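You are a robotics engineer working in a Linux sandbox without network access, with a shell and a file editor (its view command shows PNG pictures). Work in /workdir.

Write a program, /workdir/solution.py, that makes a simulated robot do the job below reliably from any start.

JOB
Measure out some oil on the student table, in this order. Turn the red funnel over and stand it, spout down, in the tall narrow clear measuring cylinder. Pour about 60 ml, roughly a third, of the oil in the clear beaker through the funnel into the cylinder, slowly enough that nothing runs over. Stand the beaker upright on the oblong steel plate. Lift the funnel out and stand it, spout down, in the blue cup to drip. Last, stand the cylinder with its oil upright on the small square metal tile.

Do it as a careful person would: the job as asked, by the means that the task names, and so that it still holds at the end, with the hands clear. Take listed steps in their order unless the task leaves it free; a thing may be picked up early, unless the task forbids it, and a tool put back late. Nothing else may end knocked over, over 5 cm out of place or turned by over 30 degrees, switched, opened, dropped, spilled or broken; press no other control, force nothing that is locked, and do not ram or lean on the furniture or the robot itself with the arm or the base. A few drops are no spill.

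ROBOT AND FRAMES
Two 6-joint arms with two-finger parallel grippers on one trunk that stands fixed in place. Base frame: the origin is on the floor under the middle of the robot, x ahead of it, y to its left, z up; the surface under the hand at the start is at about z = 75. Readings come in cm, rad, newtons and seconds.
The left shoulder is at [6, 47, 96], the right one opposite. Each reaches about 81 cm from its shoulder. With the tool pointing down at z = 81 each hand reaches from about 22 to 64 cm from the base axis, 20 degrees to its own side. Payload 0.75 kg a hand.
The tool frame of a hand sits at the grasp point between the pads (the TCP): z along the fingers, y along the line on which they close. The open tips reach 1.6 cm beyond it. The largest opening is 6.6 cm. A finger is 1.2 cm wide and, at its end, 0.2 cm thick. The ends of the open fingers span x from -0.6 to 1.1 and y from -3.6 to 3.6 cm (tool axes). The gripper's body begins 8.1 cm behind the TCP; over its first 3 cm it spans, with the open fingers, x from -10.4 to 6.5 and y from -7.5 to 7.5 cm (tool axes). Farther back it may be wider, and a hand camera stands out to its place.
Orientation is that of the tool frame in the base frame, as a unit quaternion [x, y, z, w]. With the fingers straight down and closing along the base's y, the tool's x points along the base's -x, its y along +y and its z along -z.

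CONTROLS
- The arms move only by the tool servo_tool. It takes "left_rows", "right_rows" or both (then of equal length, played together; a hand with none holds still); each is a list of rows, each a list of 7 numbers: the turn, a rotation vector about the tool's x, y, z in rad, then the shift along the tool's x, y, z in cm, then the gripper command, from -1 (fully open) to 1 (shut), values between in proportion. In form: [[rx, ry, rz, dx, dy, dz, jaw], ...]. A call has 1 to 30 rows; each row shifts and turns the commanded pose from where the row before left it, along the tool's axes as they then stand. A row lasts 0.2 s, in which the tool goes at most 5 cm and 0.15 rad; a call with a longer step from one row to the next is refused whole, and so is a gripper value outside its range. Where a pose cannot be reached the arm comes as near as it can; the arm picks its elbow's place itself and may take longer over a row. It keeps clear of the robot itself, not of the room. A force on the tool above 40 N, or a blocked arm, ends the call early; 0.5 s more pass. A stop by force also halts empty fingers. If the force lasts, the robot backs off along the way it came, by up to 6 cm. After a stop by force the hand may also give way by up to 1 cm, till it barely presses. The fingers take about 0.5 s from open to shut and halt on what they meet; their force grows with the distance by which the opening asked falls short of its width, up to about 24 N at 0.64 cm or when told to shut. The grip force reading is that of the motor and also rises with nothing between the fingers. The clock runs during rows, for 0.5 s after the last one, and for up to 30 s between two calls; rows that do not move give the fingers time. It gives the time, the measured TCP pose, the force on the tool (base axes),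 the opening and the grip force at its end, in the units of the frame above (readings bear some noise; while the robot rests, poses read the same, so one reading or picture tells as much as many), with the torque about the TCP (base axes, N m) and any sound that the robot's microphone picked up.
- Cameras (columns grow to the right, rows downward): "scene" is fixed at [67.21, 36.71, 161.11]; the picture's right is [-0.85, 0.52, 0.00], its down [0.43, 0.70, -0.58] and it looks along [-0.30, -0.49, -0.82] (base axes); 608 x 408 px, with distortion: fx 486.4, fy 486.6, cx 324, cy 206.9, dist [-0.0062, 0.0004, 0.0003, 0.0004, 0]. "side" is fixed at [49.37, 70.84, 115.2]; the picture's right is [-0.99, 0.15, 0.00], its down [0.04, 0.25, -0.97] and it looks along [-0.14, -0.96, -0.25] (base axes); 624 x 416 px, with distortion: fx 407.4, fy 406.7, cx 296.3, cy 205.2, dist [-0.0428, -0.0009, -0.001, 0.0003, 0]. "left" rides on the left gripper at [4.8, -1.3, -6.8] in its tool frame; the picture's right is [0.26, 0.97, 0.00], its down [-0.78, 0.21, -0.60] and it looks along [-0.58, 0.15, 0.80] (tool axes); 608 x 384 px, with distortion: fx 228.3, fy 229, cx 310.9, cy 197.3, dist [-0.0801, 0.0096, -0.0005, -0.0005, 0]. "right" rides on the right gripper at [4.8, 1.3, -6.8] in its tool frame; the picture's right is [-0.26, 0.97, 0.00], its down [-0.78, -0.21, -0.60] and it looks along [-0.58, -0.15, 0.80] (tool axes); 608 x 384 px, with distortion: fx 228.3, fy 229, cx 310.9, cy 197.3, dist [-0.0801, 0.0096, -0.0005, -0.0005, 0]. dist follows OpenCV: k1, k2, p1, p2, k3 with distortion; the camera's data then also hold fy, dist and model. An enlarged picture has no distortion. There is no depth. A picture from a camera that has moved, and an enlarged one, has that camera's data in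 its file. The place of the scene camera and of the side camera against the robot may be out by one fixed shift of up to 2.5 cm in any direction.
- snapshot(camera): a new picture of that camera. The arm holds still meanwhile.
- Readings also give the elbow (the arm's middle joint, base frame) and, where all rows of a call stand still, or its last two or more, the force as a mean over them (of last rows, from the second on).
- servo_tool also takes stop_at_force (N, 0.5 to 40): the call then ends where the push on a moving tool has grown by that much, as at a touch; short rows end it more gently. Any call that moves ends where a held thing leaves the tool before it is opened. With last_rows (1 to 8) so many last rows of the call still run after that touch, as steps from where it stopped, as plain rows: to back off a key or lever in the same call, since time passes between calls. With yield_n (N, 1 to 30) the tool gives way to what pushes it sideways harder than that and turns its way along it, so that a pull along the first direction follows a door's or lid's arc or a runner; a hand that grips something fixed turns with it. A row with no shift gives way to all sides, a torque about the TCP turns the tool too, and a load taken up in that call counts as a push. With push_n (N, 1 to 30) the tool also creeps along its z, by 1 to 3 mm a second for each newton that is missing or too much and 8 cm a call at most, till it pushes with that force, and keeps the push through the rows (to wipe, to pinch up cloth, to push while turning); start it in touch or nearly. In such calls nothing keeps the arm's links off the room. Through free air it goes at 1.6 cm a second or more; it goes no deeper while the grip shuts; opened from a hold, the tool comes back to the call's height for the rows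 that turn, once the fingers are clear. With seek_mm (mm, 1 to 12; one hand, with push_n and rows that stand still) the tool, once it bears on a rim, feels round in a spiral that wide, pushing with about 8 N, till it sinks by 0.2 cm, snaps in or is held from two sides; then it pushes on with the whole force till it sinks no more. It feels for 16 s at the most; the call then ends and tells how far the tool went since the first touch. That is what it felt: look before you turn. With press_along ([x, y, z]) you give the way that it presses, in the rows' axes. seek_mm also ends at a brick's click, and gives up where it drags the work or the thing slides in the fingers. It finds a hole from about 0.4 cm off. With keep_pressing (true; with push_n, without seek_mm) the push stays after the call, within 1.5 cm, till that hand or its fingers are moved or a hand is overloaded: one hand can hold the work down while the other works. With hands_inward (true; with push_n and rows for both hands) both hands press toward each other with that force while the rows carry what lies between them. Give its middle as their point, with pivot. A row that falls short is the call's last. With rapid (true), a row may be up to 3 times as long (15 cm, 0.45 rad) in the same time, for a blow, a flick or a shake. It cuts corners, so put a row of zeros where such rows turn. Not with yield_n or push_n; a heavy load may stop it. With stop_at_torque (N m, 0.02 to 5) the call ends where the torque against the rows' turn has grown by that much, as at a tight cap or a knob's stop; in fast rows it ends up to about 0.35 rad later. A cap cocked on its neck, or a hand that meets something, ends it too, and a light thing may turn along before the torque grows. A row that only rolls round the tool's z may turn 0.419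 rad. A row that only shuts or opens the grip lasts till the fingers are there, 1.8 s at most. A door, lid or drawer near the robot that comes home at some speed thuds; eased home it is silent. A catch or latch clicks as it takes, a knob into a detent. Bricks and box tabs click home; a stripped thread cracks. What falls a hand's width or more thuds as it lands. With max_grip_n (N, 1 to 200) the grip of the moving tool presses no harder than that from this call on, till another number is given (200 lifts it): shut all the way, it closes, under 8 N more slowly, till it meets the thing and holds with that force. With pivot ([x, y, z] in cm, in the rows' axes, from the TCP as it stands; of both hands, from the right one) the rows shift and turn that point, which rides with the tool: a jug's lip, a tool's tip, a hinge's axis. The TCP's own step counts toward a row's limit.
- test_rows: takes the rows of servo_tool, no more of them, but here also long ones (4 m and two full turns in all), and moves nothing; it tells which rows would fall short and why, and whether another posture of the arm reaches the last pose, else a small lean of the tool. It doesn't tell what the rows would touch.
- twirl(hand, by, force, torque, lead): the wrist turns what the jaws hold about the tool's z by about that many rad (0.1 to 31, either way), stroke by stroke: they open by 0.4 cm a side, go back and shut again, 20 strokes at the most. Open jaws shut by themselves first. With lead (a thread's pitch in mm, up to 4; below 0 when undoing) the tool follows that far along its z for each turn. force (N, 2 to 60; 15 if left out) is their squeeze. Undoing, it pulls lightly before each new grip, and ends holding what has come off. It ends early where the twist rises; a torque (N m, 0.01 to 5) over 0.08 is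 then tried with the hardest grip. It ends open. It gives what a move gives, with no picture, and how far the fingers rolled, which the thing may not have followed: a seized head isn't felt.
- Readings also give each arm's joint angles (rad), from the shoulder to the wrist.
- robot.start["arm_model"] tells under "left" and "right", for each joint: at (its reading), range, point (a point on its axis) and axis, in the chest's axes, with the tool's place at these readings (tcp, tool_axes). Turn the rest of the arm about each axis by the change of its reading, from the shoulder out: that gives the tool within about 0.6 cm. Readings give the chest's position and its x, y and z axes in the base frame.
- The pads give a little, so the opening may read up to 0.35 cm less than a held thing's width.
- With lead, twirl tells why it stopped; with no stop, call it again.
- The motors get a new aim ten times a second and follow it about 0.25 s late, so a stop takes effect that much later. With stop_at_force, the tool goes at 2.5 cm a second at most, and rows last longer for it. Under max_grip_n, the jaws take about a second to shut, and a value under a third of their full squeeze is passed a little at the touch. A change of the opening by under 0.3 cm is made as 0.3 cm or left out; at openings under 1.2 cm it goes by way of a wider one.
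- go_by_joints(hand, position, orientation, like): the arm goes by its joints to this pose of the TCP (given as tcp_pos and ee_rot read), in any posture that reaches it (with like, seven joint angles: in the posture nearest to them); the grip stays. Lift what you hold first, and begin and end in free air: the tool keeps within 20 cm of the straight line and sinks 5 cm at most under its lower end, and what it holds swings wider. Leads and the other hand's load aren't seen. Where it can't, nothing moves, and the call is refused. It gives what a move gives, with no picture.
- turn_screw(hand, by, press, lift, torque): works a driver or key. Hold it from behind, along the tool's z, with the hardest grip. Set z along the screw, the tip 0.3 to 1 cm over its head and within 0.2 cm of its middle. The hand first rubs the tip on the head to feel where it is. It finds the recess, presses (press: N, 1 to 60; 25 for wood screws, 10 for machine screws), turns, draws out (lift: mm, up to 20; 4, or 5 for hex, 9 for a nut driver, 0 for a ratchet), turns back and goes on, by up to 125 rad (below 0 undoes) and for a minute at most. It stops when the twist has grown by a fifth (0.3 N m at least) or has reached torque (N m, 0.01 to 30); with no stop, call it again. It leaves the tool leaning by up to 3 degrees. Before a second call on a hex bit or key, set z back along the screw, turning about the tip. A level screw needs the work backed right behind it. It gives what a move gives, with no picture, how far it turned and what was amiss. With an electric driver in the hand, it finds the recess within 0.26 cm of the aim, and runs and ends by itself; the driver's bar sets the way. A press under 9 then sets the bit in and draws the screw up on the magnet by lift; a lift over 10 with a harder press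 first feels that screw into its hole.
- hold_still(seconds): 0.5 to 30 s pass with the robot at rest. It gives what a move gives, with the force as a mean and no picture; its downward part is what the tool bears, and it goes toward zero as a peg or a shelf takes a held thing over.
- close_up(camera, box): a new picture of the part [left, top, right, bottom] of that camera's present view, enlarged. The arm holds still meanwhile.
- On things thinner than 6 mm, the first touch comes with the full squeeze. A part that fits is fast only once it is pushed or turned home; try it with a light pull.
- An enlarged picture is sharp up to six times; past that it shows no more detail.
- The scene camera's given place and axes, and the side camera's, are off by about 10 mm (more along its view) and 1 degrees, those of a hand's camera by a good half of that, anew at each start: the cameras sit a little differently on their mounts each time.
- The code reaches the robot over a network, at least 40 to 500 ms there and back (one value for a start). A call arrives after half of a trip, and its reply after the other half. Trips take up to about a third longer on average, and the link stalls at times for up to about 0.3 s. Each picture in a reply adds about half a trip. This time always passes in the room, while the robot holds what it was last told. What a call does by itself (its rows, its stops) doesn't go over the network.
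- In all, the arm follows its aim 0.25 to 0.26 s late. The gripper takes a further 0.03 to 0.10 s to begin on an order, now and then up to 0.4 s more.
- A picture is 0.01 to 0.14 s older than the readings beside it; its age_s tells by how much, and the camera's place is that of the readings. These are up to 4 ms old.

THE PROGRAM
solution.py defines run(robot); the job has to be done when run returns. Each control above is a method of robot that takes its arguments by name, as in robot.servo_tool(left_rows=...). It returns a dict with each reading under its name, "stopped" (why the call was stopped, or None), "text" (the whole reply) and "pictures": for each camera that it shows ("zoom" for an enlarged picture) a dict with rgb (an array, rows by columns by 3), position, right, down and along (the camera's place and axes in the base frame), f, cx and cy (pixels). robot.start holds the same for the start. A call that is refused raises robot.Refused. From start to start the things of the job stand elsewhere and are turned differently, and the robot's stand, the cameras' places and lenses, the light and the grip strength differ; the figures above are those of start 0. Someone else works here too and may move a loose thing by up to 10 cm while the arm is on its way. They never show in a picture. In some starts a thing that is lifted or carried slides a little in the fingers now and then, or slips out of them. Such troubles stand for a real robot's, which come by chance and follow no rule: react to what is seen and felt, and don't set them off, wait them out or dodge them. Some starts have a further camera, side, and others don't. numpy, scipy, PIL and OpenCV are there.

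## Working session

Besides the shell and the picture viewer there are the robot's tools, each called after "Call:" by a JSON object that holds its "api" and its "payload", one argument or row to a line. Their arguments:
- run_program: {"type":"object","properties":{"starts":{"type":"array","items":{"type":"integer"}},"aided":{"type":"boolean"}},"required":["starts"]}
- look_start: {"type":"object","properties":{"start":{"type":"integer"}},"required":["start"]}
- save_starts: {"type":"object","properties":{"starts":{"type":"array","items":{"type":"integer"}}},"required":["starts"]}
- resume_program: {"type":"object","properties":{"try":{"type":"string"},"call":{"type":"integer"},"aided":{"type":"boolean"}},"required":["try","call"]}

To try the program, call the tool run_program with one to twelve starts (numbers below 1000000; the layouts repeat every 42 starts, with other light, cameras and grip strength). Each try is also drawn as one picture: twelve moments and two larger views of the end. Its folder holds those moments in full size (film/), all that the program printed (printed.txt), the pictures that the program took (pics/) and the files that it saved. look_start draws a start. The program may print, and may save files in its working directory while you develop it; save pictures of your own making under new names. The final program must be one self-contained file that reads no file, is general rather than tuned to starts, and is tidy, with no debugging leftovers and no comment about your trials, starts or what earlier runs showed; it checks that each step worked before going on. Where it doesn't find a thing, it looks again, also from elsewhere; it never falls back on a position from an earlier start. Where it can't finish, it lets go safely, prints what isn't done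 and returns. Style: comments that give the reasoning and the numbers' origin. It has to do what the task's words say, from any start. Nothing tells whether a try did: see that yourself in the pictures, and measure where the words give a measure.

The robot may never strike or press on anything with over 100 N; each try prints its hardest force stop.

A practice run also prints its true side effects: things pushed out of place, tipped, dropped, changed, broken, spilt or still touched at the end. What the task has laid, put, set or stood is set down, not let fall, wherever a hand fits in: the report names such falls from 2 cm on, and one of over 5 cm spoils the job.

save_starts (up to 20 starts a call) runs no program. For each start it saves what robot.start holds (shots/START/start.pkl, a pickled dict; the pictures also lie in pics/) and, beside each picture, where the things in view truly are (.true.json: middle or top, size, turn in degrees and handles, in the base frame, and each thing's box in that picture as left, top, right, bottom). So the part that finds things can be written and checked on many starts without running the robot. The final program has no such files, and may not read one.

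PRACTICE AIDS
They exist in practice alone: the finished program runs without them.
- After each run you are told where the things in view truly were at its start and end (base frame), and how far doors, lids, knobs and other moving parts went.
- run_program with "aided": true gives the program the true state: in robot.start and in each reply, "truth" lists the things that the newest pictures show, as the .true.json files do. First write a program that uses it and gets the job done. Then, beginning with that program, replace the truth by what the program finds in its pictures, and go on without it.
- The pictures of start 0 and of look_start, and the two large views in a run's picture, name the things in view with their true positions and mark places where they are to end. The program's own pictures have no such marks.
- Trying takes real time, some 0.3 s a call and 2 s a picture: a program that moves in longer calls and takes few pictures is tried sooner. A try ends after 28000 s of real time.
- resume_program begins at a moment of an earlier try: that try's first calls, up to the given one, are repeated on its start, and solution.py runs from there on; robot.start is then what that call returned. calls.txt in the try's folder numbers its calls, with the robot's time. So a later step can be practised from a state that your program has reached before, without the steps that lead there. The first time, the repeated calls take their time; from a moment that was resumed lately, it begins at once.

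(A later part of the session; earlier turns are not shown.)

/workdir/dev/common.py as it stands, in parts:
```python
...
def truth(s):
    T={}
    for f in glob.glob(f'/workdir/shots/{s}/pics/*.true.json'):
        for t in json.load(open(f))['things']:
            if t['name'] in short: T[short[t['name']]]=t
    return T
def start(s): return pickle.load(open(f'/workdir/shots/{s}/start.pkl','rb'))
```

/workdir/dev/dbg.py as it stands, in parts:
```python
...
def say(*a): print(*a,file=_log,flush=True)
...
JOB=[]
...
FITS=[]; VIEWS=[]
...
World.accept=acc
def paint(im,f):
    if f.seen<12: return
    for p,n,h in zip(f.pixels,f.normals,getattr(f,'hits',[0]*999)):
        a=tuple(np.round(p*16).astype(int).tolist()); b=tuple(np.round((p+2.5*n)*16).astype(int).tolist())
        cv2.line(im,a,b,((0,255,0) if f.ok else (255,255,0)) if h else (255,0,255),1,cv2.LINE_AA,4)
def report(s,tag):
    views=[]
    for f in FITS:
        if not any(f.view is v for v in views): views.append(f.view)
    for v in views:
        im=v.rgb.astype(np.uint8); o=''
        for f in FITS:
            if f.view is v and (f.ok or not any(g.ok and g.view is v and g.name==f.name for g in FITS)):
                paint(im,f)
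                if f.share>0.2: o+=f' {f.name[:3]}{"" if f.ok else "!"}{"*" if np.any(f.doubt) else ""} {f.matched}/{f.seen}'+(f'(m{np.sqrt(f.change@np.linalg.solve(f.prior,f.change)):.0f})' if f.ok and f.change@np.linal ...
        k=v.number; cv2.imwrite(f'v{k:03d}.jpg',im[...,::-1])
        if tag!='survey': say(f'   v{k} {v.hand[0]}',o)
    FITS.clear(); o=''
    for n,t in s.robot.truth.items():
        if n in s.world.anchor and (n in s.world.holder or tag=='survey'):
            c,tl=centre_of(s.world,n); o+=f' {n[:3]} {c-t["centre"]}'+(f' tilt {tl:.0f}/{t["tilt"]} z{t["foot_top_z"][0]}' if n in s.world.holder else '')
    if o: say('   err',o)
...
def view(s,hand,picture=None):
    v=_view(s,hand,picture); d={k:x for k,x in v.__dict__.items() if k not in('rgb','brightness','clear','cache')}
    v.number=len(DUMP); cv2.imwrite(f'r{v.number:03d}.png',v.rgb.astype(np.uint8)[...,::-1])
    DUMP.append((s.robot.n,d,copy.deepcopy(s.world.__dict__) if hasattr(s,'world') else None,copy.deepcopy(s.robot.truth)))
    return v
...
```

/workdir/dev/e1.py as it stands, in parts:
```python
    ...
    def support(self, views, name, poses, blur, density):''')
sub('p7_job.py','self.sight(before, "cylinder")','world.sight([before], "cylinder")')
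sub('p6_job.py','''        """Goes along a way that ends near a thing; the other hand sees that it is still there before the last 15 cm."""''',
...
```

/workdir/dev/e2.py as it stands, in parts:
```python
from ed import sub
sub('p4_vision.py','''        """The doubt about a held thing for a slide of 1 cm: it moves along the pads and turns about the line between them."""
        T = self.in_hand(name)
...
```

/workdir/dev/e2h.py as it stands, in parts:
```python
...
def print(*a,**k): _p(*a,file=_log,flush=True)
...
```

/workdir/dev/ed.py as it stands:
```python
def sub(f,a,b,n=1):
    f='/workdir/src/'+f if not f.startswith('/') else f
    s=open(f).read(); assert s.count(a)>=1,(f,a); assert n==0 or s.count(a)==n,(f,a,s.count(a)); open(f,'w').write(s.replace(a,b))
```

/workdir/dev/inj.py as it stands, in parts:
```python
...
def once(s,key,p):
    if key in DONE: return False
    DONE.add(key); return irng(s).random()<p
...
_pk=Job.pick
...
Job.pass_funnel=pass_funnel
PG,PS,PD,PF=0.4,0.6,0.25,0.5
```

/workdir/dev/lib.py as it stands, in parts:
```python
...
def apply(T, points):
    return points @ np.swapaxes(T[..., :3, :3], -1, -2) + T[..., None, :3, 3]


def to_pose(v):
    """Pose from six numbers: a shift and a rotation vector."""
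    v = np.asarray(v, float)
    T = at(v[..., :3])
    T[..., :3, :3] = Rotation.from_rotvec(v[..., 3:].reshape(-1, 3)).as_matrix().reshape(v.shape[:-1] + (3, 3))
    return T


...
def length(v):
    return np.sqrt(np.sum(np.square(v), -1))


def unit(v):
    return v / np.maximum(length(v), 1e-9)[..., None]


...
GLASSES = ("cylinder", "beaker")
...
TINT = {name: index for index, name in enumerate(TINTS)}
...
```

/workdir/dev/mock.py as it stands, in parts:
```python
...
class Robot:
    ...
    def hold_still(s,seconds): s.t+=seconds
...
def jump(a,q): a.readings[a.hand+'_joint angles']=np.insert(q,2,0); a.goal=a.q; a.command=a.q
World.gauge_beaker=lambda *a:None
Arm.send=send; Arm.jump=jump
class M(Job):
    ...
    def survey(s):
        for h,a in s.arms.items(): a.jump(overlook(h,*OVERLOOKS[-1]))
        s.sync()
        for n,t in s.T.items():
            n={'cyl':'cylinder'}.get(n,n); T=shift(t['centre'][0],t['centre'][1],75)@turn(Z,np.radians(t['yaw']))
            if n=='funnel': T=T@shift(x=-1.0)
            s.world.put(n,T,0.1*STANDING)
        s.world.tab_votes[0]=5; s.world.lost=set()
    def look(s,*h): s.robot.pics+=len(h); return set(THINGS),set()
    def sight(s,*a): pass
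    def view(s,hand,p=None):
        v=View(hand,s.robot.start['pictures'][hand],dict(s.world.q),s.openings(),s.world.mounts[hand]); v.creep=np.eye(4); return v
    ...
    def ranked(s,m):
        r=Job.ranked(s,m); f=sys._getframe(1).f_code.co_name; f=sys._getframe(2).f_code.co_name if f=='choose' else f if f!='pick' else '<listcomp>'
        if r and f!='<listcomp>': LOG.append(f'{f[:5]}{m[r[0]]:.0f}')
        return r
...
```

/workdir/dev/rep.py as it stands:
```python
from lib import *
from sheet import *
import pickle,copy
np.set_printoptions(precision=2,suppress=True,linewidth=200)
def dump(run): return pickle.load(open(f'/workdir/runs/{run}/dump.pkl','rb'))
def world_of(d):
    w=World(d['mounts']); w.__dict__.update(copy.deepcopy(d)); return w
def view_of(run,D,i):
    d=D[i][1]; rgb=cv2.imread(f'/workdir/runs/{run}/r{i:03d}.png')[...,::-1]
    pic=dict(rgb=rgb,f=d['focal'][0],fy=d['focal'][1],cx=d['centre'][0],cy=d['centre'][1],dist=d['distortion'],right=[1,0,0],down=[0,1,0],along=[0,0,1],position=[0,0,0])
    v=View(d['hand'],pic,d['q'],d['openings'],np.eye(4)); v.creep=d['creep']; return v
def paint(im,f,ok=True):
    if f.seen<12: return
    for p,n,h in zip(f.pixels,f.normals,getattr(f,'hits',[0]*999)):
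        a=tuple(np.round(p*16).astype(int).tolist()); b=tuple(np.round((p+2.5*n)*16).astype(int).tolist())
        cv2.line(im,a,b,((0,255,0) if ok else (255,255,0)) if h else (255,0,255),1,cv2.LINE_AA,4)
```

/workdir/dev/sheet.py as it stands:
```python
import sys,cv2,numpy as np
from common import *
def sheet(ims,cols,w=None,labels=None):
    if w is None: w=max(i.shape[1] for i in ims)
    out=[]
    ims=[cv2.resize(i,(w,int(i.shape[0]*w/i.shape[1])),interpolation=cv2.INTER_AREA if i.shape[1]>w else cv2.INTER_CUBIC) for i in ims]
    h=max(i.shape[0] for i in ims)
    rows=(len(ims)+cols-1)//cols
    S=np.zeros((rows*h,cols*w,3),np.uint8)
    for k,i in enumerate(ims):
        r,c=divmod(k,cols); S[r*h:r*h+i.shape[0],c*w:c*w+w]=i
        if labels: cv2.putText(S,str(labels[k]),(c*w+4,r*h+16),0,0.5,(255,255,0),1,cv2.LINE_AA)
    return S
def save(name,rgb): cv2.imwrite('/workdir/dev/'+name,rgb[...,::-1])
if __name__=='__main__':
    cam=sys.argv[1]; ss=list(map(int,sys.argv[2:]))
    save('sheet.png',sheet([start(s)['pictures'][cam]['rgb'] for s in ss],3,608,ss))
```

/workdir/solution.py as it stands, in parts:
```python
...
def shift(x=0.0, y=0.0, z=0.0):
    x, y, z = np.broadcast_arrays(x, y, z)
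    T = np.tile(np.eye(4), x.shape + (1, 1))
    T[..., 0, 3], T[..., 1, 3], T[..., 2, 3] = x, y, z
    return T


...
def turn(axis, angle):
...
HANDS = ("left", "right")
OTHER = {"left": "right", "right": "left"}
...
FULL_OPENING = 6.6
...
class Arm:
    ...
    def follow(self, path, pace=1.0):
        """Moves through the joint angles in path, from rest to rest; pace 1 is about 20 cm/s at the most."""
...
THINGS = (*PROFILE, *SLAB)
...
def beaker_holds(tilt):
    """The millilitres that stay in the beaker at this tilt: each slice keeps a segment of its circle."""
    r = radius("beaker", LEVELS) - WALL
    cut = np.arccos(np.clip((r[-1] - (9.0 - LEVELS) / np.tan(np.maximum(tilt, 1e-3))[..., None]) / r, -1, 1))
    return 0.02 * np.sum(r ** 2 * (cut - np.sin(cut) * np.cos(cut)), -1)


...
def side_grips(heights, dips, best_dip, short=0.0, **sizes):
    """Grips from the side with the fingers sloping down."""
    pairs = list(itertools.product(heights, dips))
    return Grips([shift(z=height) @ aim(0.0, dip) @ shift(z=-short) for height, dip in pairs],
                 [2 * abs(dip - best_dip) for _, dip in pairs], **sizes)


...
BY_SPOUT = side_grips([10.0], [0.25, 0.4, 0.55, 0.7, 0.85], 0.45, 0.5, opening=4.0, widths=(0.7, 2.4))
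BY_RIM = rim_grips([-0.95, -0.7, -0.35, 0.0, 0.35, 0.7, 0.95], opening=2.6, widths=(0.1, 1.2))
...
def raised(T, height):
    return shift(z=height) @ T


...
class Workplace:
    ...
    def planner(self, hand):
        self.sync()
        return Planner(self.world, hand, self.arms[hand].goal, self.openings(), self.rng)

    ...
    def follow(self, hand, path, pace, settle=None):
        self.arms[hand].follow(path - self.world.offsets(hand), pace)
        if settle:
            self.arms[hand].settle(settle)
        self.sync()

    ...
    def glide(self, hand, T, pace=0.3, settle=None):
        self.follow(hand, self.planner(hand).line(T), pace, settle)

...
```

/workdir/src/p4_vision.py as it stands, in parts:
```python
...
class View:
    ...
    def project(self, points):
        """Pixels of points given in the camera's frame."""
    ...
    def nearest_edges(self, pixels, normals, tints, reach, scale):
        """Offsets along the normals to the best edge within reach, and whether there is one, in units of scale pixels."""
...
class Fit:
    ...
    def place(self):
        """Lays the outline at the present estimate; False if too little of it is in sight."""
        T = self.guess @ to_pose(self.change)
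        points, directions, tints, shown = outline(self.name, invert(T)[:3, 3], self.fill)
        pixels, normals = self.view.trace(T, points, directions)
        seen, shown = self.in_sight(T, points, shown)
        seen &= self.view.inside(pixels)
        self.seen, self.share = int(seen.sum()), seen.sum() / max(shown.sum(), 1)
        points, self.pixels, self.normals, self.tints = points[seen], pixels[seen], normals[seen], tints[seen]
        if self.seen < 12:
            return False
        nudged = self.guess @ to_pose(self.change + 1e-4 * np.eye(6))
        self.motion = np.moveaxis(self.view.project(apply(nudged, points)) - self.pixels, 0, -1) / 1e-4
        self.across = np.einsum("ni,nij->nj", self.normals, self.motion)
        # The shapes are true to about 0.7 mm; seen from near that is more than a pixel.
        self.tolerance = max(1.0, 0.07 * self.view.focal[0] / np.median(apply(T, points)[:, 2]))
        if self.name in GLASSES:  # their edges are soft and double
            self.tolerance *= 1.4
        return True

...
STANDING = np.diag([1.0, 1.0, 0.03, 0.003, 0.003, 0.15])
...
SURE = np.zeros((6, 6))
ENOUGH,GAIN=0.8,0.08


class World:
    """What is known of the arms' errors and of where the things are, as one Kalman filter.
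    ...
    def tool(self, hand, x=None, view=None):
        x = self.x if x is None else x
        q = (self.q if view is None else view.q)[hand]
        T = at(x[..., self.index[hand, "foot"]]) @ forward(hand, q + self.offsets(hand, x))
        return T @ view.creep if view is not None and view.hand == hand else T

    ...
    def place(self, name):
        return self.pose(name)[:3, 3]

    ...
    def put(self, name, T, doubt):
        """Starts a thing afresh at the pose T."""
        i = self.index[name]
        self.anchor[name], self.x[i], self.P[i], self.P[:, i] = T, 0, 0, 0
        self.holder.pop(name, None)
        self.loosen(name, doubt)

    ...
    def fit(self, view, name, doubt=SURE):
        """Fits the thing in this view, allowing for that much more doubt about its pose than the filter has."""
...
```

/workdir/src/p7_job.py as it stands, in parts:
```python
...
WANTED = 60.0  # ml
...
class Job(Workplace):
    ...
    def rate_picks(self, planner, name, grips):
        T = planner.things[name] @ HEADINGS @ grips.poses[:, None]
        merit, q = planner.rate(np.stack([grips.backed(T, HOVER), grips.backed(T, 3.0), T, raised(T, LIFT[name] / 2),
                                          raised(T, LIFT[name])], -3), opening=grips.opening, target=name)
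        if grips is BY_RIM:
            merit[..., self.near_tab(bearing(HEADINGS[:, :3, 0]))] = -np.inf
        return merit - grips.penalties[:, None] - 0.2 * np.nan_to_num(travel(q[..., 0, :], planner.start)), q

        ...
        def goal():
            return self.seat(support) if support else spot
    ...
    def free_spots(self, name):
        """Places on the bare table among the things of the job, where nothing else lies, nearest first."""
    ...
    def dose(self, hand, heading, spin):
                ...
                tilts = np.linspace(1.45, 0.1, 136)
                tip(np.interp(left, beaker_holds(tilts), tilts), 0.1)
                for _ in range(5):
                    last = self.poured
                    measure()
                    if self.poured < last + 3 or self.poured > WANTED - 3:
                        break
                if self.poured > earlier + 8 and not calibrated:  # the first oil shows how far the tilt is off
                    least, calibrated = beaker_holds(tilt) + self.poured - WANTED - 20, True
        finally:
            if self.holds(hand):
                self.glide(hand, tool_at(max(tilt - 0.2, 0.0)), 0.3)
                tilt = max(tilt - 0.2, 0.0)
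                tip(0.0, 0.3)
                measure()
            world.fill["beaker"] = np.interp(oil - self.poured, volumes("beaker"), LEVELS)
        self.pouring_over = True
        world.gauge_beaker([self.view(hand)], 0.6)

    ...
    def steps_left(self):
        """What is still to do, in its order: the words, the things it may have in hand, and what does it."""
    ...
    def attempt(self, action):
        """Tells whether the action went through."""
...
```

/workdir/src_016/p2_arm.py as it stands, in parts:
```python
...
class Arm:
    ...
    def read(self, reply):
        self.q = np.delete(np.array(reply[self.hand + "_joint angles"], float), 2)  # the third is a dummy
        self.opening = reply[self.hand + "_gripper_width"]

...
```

View /workdir/dev/s1.png

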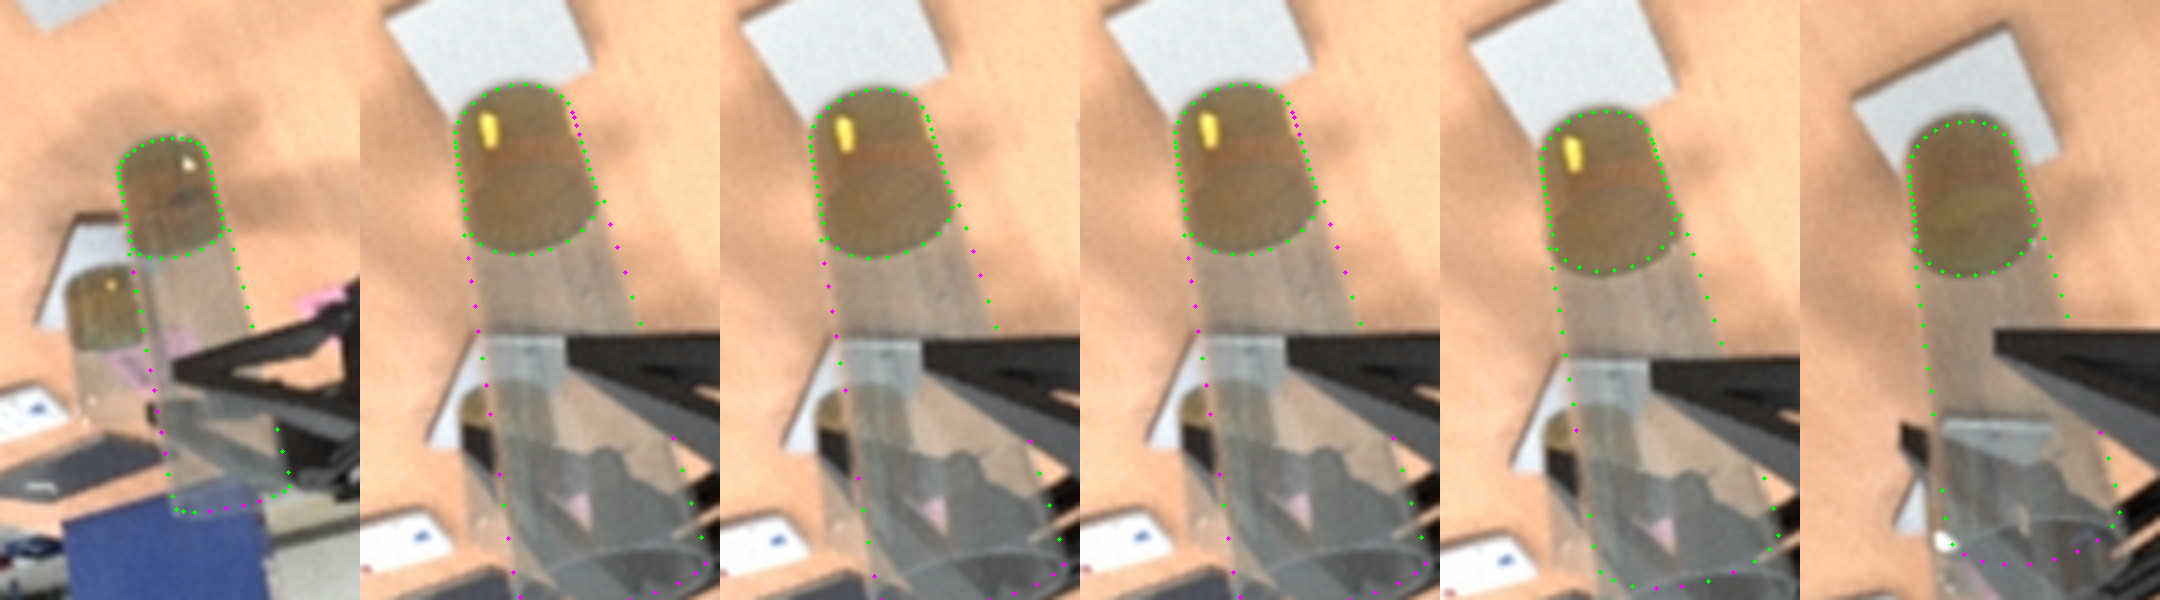

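```bash
cd /workdir/dev; cat > bias.py <<'EOF'
from rep import *
import glob,lib
R={}
for run in sorted(glob.glob('/workdir/runs/02[34]_*')):
    run=run.split('/')[-1]; D=dump(run); o=[]
    for k in range(9,len(D)-1,3):
        if D[k][1]['focal'][0]>400 or D[k][2].get('lost'): continue
        w=world_of(D[k+1][2] if D[k+1][0]-D[k][0]<2 else D[k][2]); v=view_of(run,D,k)
        for n in GLASSES:
            if n in w.holder: continue
            f=w.fit(v,n,0.06*STANDING)
            if not f.good: continue
            f.place(); off,found=v.nearest_edges(f.pixels,f.normals,f.tints,3.0,f.tolerance)
            T=f.guess@to_pose(f.change); d=length(apply(T,np.array([[0,0,5.]]))[0]); axis=unit(np.diff(v.project(apply(T,np.array([[0,0,0.],[0,0,9]]))),axis=0)[0])
            flank=np.abs(f.normals@axis)<0.3
            for t in ('glass','oil'):
                m=found&flank&(f.tints==TINT[t])
                side=np.sign(f.normals@[axis[1],-axis[0]])
                if (m&(side>0)).sum()>3 and (m&(side<0)).sum()>3:
                    b=(np.median(off[m&(side>0)])+np.median(off[m&(side<0)]))/2*f.tolerance
                    R.setdefault((n,t,w.fill[n]>1,d>25),[]).append((b,b*d/228))
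for k,r in sorted(R.items()): r=np.array(r); print(k,len(r),'px',np.percentile(r[:,0],[5,25,50,75,95]),'cm',np.percentile(r[:,1],[5,25,50,75,95]))
EOF
timeout 570 python bias.py
```

```text
('beaker', 'glass', np.True_, np.False_) 18 px [-1.93 -0.89 -0.28  0.47  1.54] cm [-0.12 -0.07 -0.02  0.04  0.07]
('beaker', 'glass', np.True_, np.True_) 92 px [-0.95  0.08  0.42  0.67  1.35] cm [-0.15  0.02  0.08  0.15  0.28]
('beaker', 'oil', np.True_, np.False_) 30 px [-2.42 -1.58 -1.24 -0.74 -0.12] cm [-0.14 -0.1  -0.06 -0.05 -0.01]
('beaker', 'oil', np.True_, np.True_) 147 px [-0.87 -0.35 -0.07  0.2   0.74] cm [-0.15 -0.08 -0.02  0.04  0.15]
('cylinder', 'glass', False, np.False_) 11 px [-1.01 -0.72 -0.16 -0.06  0.08] cm [-0.1  -0.05 -0.01 -0.01  0.01]
('cylinder', 'glass', False, np.True_) 130 px [-0.47  0.38  0.68  0.95  1.52] cm [-0.07  0.06  0.12  0.16  0.28]
('cylinder', 'glass', np.True_, np.False_) 10 px [-0.69 -0.32  0.55  0.96  1.76] cm [-0.04 -0.02  0.04  0.05  0.08]
('cylinder', 'glass', np.True_, np.True_) 101 px [-0.22  0.77  1.07  1.53  2.14] cm [-0.03  0.12  0.17  0.25  0.34]
('cylinder', 'oil', np.True_, np.False_) 4 px [-0.33 -0.18  0.12  0.51  0.86] cm [-0.03 -0.01  0.01  0.03  0.07]
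('cylinder', 'oil', np.True_, np.True_) 78 px [-0.87  0.09  0.54  1.13  1.8 ] cm [-0.13  0.01  0.08  0.18  0.29]
```

```bash
cd /workdir/dev; cat > e3.py <<'EOF'
from ed import sub
sub('p4_vision.py','''        self.across = np.einsum("ni,nij->nj", self.normals, self.motion)
''','''        self.across = np.einsum("ni,nij->nj", self.normals, self.motion)
        # The pale wood outshines the edge of a glass, which is seen about 0.7 pixels too far in.
        self.pixels += 0.7 * self.normals * (self.tints == TINT["glass"])[:, None]
''')
EOF
python e3.py; bash build.sh
export OMP_NUM_THREADS=1; (timeout 570 python rp3.py beaker > o1.txt 2>&1 &  timeout 570 python rp3.py cylinder > o2.txt 2>&1; wait); cat o1.txt o2.txt
```

```text
252 | N 1.4 3 k1.4 1 | O 1.4 3 k1.4 1 | P 1.2 3 k1.4 1 kick 0.07 0.6
268 | N 0.5 4 k0.4 0 | O 0.5 4 k0.4 0 | P 0.5 4 k0.4 0 kick 0.00 2.1
303 | N 1.0 8 k0.7 3 | O 1.0 8 k0.7 3 | P 0.5 1 k0.8 0 kick 0.15 2.0
306 | N 0.5 1 k0.7 3 | O 0.5 1 k0.7 3 | P 0.5 2 k0.7 3 kick 0.14 2.4
317 | N 0.7 1 k0.5 0 | O 0.7 1 k0.5 0 | P 0.7 1 k0.5 0 kick -0.00 2.2
333 | N 0.5 2 k0.2 3 | O 0.5 2 k0.2 3 | P 0.4 2 k0.8 1 kick 0.01 2.0
340 | N 0.6 1 k0.7 4 | O 0.6 1 k0.7 4 | P 0.6 1 k0.7 4 kick 0.22 1.6
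347 | N 0.7 5 k0.7 2 | O 0.7 5 k0.7 2 | P 0.6 1 k0.7 2 kick -0.07 1.3
359 | N 0.7 1 k0.7 1 | O 0.7 1 k0.7 1 | P 0.7 1 k0.7 1 kick -0.03 1.8
371 | N 0.6 1 k0.4 0 | O 0.6 1 k0.4 0 | P 0.6 3 k0.6 5 kick -0.16 1.7
400 | N 0.6 2 k0.5 0 | O 0.6 2 k0.5 0 | P 0.6 2 k0.5 0 kick 0.25 2.5
402 | N 0.6 1 k0.4 1 | O 0.6 1 k0.4 1 | P 0.6 1 k0.4 1 kick -0.17 1.8
403 | N 0.6 2 k0.6 0 | O 0.6 4 k0.6 0 | P 0.6 4 k0.6 2 kick 0.10 0.8
404 | N 1.2 3 k0.5 11 | O 1.2 3 k0.5 11 | P 0.5 1 k0.5 11 kick 0.18 1.6
408 | N 0.9 1 k1.2 7 | O 0.9 2 k1.2 7 | P 0.8 2 k1.2 7 kick -0.12 2.3
409 | N 0.8 0 k0.7 2 | O 0.8 0 k0.7 2 | P 0.9 1 k0.7 2 kick -0.23 1.2
N [0.66 0.52 1.15] [1.42 7.99] [0.63 2.47] [ 1.38 10.76]
O [0.65 0.52 1.2 ] [1.42 7.99] [0.63 2.47] [ 1.38 10.76]
P [0.62 0.5  0.98] [1.2  4.16] [0.69 2.63] [ 1.39 10.76]
252 | N 0.5 2 k0.4 0 | O 0.5 2 k0.4 0 | P 0.4 2 k0.4 0 kick 0.07 0.6
252 | N 0.5 0 k0.6 1 | O 0.5 0 k0.6 1 | P 0.5 0 k0.6 1 kick 0.00 2.1
268 | N 0.3 1 k0.4 0 | O 0.3 1 k0.4 0 | P 0.3 1 k0.4 0 kick 0.15 2.0
268 | N 0.3 1 k0.3 1 | O 0.3 1 k0.3 1 | P 0.3 1 k0.3 1 kick 0.14 2.4
303 | N 0.7 1 k0.9 5 | O 0.7 1 k0.9 5 | P 0.7 1 k0.9 5 kick -0.00 2.2
303 | N 0.6 2 k0.5 1 | O 0.6 2 k0.5 1 | P 0.6 2 k0.5 1 kick 0.01 2.0
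306 | N 0.3 1 k0.5 0 | O 0.3 1 k0.4 0 | P 0.3 2 k0.5 4 kick 0.22 1.6
317 | N 1.1 2 k0.8 0 | O 1.1 2 k0.8 0 | P 1.1 2 k0.8 0 kick -0.07 1.3
333 | N 0.4 1 k0.2 1 | O 0.4 1 k0.2 1 | P 0.4 1 k1.1 5 kick -0.03 1.8
340 | N 0.4 1 k0.3 0 | O 0.4 1 k0.3 0 | P 0.4 1 k1.0 7 kick -0.16 1.7
347 | N 0.4 0 k0.3 0 | O 0.4 0 k0.3 0 | P 0.4 0 k0.3 0 kick 0.25 2.5
359 | N 0.3 1 k0.3 1 | O 0.3 1 k0.3 1 | P 0.3 1 k0.3 1 kick -0.17 1.8
371 | N 0.5 1 k0.5 0 | O 0.5 1 k0.5 0 | P 0.5 1 k0.5 0 kick 0.10 0.8
400 | N 0.4 1 k0.7 3 | O 0.4 1 k0.7 3 | P 0.4 1 k0.7 3 kick 0.18 1.6
402 | N 0.3 1 k0.3 0 | O 0.3 1 k0.3 0 | P 0.3 1 k0.3 0 kick -0.12 2.3
403 | N 0.6 1 k1.2 0 | O 0.6 1 k1.2 0 | P 0.6 1 k1.2 0 kick -0.23 1.2
404 | N 0.5 1 k0.3 1 | O 0.5 1 k0.5 1 | P 0.5 1 k0.5 1 kick 0.08 1.7
406 | N 0.6 2 k0.3 0 | O 0.6 2 k0.3 0 | P 0.6 2 k0.3 0 kick 0.08 1.3
N [0.56 0.39 0.58] [1.09 2.25] [0.48 0.83] [1.2  4.77]
O [0.56 0.39 0.58] [1.09 2.25] [0.5 0.8] [1.2  4.77]
P [0.54 0.38 0.6 ] [1.09 2.25] [0.59 1.59] [1.2  6.54]
```

```bash
cd /workdir/dev; cat > e4.py <<'EOF'
from ed import sub
sub('p4_vision.py','\nENOUGH,GAIN=0.8,0.08','')
sub('p4_vision.py','ENOUGH','0.75'); sub('p4_vision.py','GAIN','0.12')
sub('p7_job.py','''                    least, calibrated = beaker_holds(tilt) + self.poured - WANTED - 20, True
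        finally:''','''                    least, calibrated = beaker_holds(tilt) + self.poured - WANTED - 20, True
            last = self.poured
        finally:''')
sub('p7_job.py','''        self.pouring_over = True
''','''        self.pouring_over = self.poured > last - 10  # else the reading that ended it was wrong
''')
sub('/workdir/dev/dbg.py','''if f.view is v and (f.ok or not any(g.ok and g.view is v and g.name==f.name for g in FITS)):''','''if f.view is v:''')
sub('/workdir/dev/dbg.py','''def paint(im,f):''','''_sight=World.sight
def sight(s,views,name):
    k=len(FITS); r=_sight(s,views,name); FITS[k:]=r; return r
World.sight=sight
def paint(im,f):''')
sub('/workdir/dev/dbg.py','''{"*" if np.any(f.doubt) else ""}''','''{"*" if np.abs(f.doubt).max()>0.3 else ""}''')
sub('/workdir/dev/mock.py','''    def sight(s,*a): pass
''','')
sub('/workdir/dev/mock.py','World.gauge_beaker=lambda *a:None','World.gauge_beaker=World.sight=lambda *a:None')
sub('/workdir/dev/inj.py','PG,PS,PD,PF=0.4,0.6,0.25,0.5','''_lv2=oil_level
def oil_level(world,before,view,known):
    r=_lv2(world,before,view,known)
    if 1.2<r<3.0 and once(JOB[0],'misread',PM): say('   INJECT misread'); print('inject misread'); return 4.6
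    return r
_jr=Job.run
def jrun(s):
    _jr(s)
    try:
        if s.steps_left(): return
        w=s.world; print('END',{n:s.robot.truth[n]['centre'] for n in THINGS})
        g=side_grips([12.0],[0.15,0.3,0.45],0.2,opening=FULL_OPENING,widths=(4.0,5.5)); DONE.update({('slide',1),('cylinder',0),('cylinder',1),('slide',0)})
        s.whim=0; _pk(s,'cylinder',g,lambda h:0); hand=w.holder['cylinder']; a=s.arms[hand]
        s.attempt(lambda:s.glide(hand,raised(s.tool(hand),8)))
        q=a.goal.copy(); q[5]-=2.8*np.sign(q[5]); a.follow(q[None],0.25); s.robot.hold_still(seconds=30); s.view(OTHER[hand]); print('tipped',s.robot.truth['cylinder']['tilt'])
    except Trouble as t: print('probe failed',t)
Job.run=jrun
PG,PS,PD,PF,PM=0.25,0.6,0.0,0.5,0.4''')
EOF
python e4.py; bash build.sh dbg.py inj.py; python -c "import ast;ast.parse(open('../solution.py').read())"; export OMP_NUM_THREADS=1; timeout 500 python mock.py 0 12 > m1.txt; bash mm.sh m1.txt; cat > fall.py <<'EOF'
# can a lying funnel be picked?
import mock
from mock import *
rng=np.random.default_rng(0); o=''
for k in (27,3,8,15):
    r=Robot(start(k)); J=M(r); r.job=J; J.T=truth(k); J.survey(); w=J.world; c=collections.Counter()
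    for t in range(24):
        spots=J.free_spots('funnel'); T=spots[rng.integers(len(spots))]@turn(Z,rng.uniform(0,6.3))@shift(z=5.29)@turn(Y,np.radians(112.5))
        w.put('funnel',T,SURE); w.tab_votes[:]=0; w.tab_votes[rng.choice([12,24,36,18,30])]=5
        ok=[any(Job.ranked(J,J.rate_picks(J.planner(h),'funnel',g)[0]) for h in HANDS) for g in (BY_RIM,BY_SPOUT)]
        c[tuple(ok)]+=1
    print(k,dict(c))
EOF
timeout 300 python fall.py
```

```text
0  59 ml.  |cyl pick-1 R set_d-1 |fun pick-1 R pass_-2 set_d-1 |bea pick-11 L pour-3 dose:l set_d-4 <gene-1 |fun pick-3 R set_d-2 |cyl pick-0 L set_d-0 arms 6.78 room 0.25 body 1.66 table 1.35 lean -1.95 elbow 0.92 cpu 7 MB 107
12  59 ml.  |fun pick-1 R pass_-2 set_d-1 |bea pick-12 L pour-4 dose:l set_d-5 <gene-1 |fun pick-9 L pass_-4 set_d-4 |cyl pick-1 L set_d-0 arms 6.23 room 0.14 body 1.66 table 1.35 lean -6.21 elbow 0.77 cpu 6 MB 11027 {(True, True): 8, (True, False): 16}
3 {(True, True): 9, (True, False): 15}
8 {(True, False): 19, (True, True): 5}
15 {(True, False): 18, (True, True): 6}
```

```bash
cd /workdir; ls; ls dev src; wc -l src/* solution.py; cat dev/build.sh; cat dev/inj.py
```

```text
dev
pics
runs
shots
solution.py
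src
src_015
src_016
src_024
start0
dev:
b1.py
b2.py
bias.py
build.sh
cases.pkl
common.py
crop.py
dbg.py
e1.py
e2.py
e2h.py
e3.py
e4.py
ed.py
f1.py
f2.py
f3.py
fall.py
fing0.py
fing1.py
fr.py
g1.py
g2.py
g3.py
g4.py
h_006_start1.png
h_006_start19.png
h_006_start4.png
herr.pkl
herr.py
herr2.py
inj.py
kin.py
l1.py
lg.sh
lib.py
lv.pkl
lv.py
lv2.py
lv3.py
lv4.py
lv5.py
m1.txt
m2.py
mm.sh
mock.py
mot0.py
o1.txt
o2.txt
o3.txt
pourtest.py
probe1.py
probe2.py
prof.pkl
rep.py
rp.py
rp2.py
rp3.py
rp4.py
rp5.py
s1.png
s2.png
sh.py
shape.py
sheet.png
sheet.py
show.py
survey0.py
t1.py
t2.py
t3.py
t4.py
t5.py
tab.py
tab.txt
tab2.py
vis0.py
z1.py
z2.py
z3.py
z4.py

src:
p1_geometry.py
p2_arm.py
p3_shapes.py
p4_vision.py
p5_plan.py
p6_job.py
p7_job.py
   142 src/p1_geometry.py
   122 src/p2_arm.py
   197 src/p3_shapes.py
   498 src/p4_vision.py
   276 src/p5_plan.py
   264 src/p6_job.py
   455 src/p7_job.py
  2138 solution.py
  4092 total
cd /workdir/src; cat p[0-9]*.py > /workdir/dev/lib.py; cd /workdir/dev; cat lib.py "$@" > /workdir/solution.py
# ===== fault injection (development only) =====
import os
IR=[None]; DONE=set()
def irng(s):
    if IR[0] is None:
        IR[0]=np.random.default_rng(int(s.robot.start['pictures']['left']['rgb'].sum())); say('cwd',os.getcwd())
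    return IR[0]
def once(s,key,p):
    if key in DONE: return False
    DONE.add(key); return irng(s).random()<p
def ghost(s,name):
    r=irng(s); a=r.uniform(0,6.3); d=r.uniform(3,10); w=s.world
    names=['funnel','cylinder'] if name in('funnel','cylinder') and s.rests('funnel','cylinder') else [name]
    for n in names: w.anchor[n]=shift(d*np.cos(a),d*np.sin(a))@w.anchor[n]
    say('   INJECT ghost',names,round(d,1)); print('inject ghost',names,round(d,1))
_gn=Job.go_near
def go_near(s,hand,way,name,pace):
    hit=once(s,(name,len(s.steps_left())),PG); late=irng(s).random()<0.5
    if hit and not late:
        c=s.confirm
        def confirm(*a):
            del s.confirm; ghost(s,name); return c(*a)
        s.confirm=confirm
    _gn(s,hand,way,name,pace)
    if hit and late: ghost(s,name)
Job.go_near=go_near
_pk=Job.pick
def pick(s,name,grips,outlook):
    _pk(s,name,grips,outlook); hand=s.world.holder[name]; a=s.arms[hand]
    if name=='cylinder' and once(s,('slide',len(s.steps_left())),PS):
        say('   INJECT slide'); print('inject slide'); p=s.tool(hand)
        s.glide(hand,raised(p,-3.5),0.1); a.grip(5.8,3); s.glide(hand,raised(p,-0.3),0.1); a.grip(0.0,4)
    if name=='funnel' and grips is BY_SPOUT and once(s,'dropspout',PD):
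        say('   INJECT drop spout'); print('inject drop spout'); s.glide(hand,raised(s.tool(hand),-5),0.2); a.grip(4.0,1); s.glide(hand,raised(s.tool(hand),8),0.3); a.grip(0.0,2)
Job.pick=pick
_pf=Job.pass_funnel
def pass_funnel(s,giver,outlook):
    _pf(s,giver,outlook)
    if once(s,'fallen',PF):
        w=s.world; hand=w.holder['funnel']; spots=s.free_spots('funnel')
        room=[min(length((T[:3,3]-w.place(n))[:2]) for n in THINGS if n!='funnel') for T in spots]
        for k in np.argsort(room)[::-1][:10]:
            goal=raised(spots[k],14.5)@turn(Y,np.pi); m,q=s.rate_held_place('funnel',goal)
            if s.ranked(m): break
        else: return
        say('   INJECT fallen',spots[k][:3,3],room[k]); print('inject fallen'); c=s.ranked(m)[0]
        s.go(giver,overlook(giver,*OVERLOOKS[-1])); s.go(hand,q[c][0]); s.glide(hand,raised(s.tool(hand),-10),0.3)
        s.arms[hand].grip(3.0,1); s.glide(hand,BY_RIM.backed(s.tool(hand),7),0.6); s.arms[hand].grip(0.0,2); s.check_hold('funnel')
Job.pass_funnel=pass_funnel
_lv2=oil_level
def oil_level(world,before,view,known):
    r=_lv2(world,before,view,known)
    if 1.2<r<3.0 and once(JOB[0],'misread',PM): say('   INJECT misread'); print('inject misread'); return 4.6
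    return r
_jr=Job.run
def jrun(s):
    _jr(s)
    try:
        if s.steps_left(): return
        w=s.world; print('END',{n:s.robot.truth[n]['centre'] for n in THINGS})
        g=side_grips([12.0],[0.15,0.3,0.45],0.2,opening=FULL_OPENING,widths=(4.0,5.5)); DONE.update({('slide',1),('cylinder',0),('cylinder',1),('slide',0)})
        s.whim=0; _pk(s,'cylinder',g,lambda h:0); hand=w.holder['cylinder']; a=s.arms[hand]
        s.attempt(lambda:s.glide(hand,raised(s.tool(hand),8)))
        q=a.goal.copy(); q[5]-=2.8*np.sign(q[5]); a.follow(q[None],0.25); s.robot.hold_still(seconds=30); s.view(OTHER[hand]); print('tipped',s.robot.truth['cylinder']['tilt'])
    except Trouble as t: print('probe failed',t)
Job.run=jrun
PG,PS,PD,PF,PM=0.25,0.6,0.0,0.5,0.4
```

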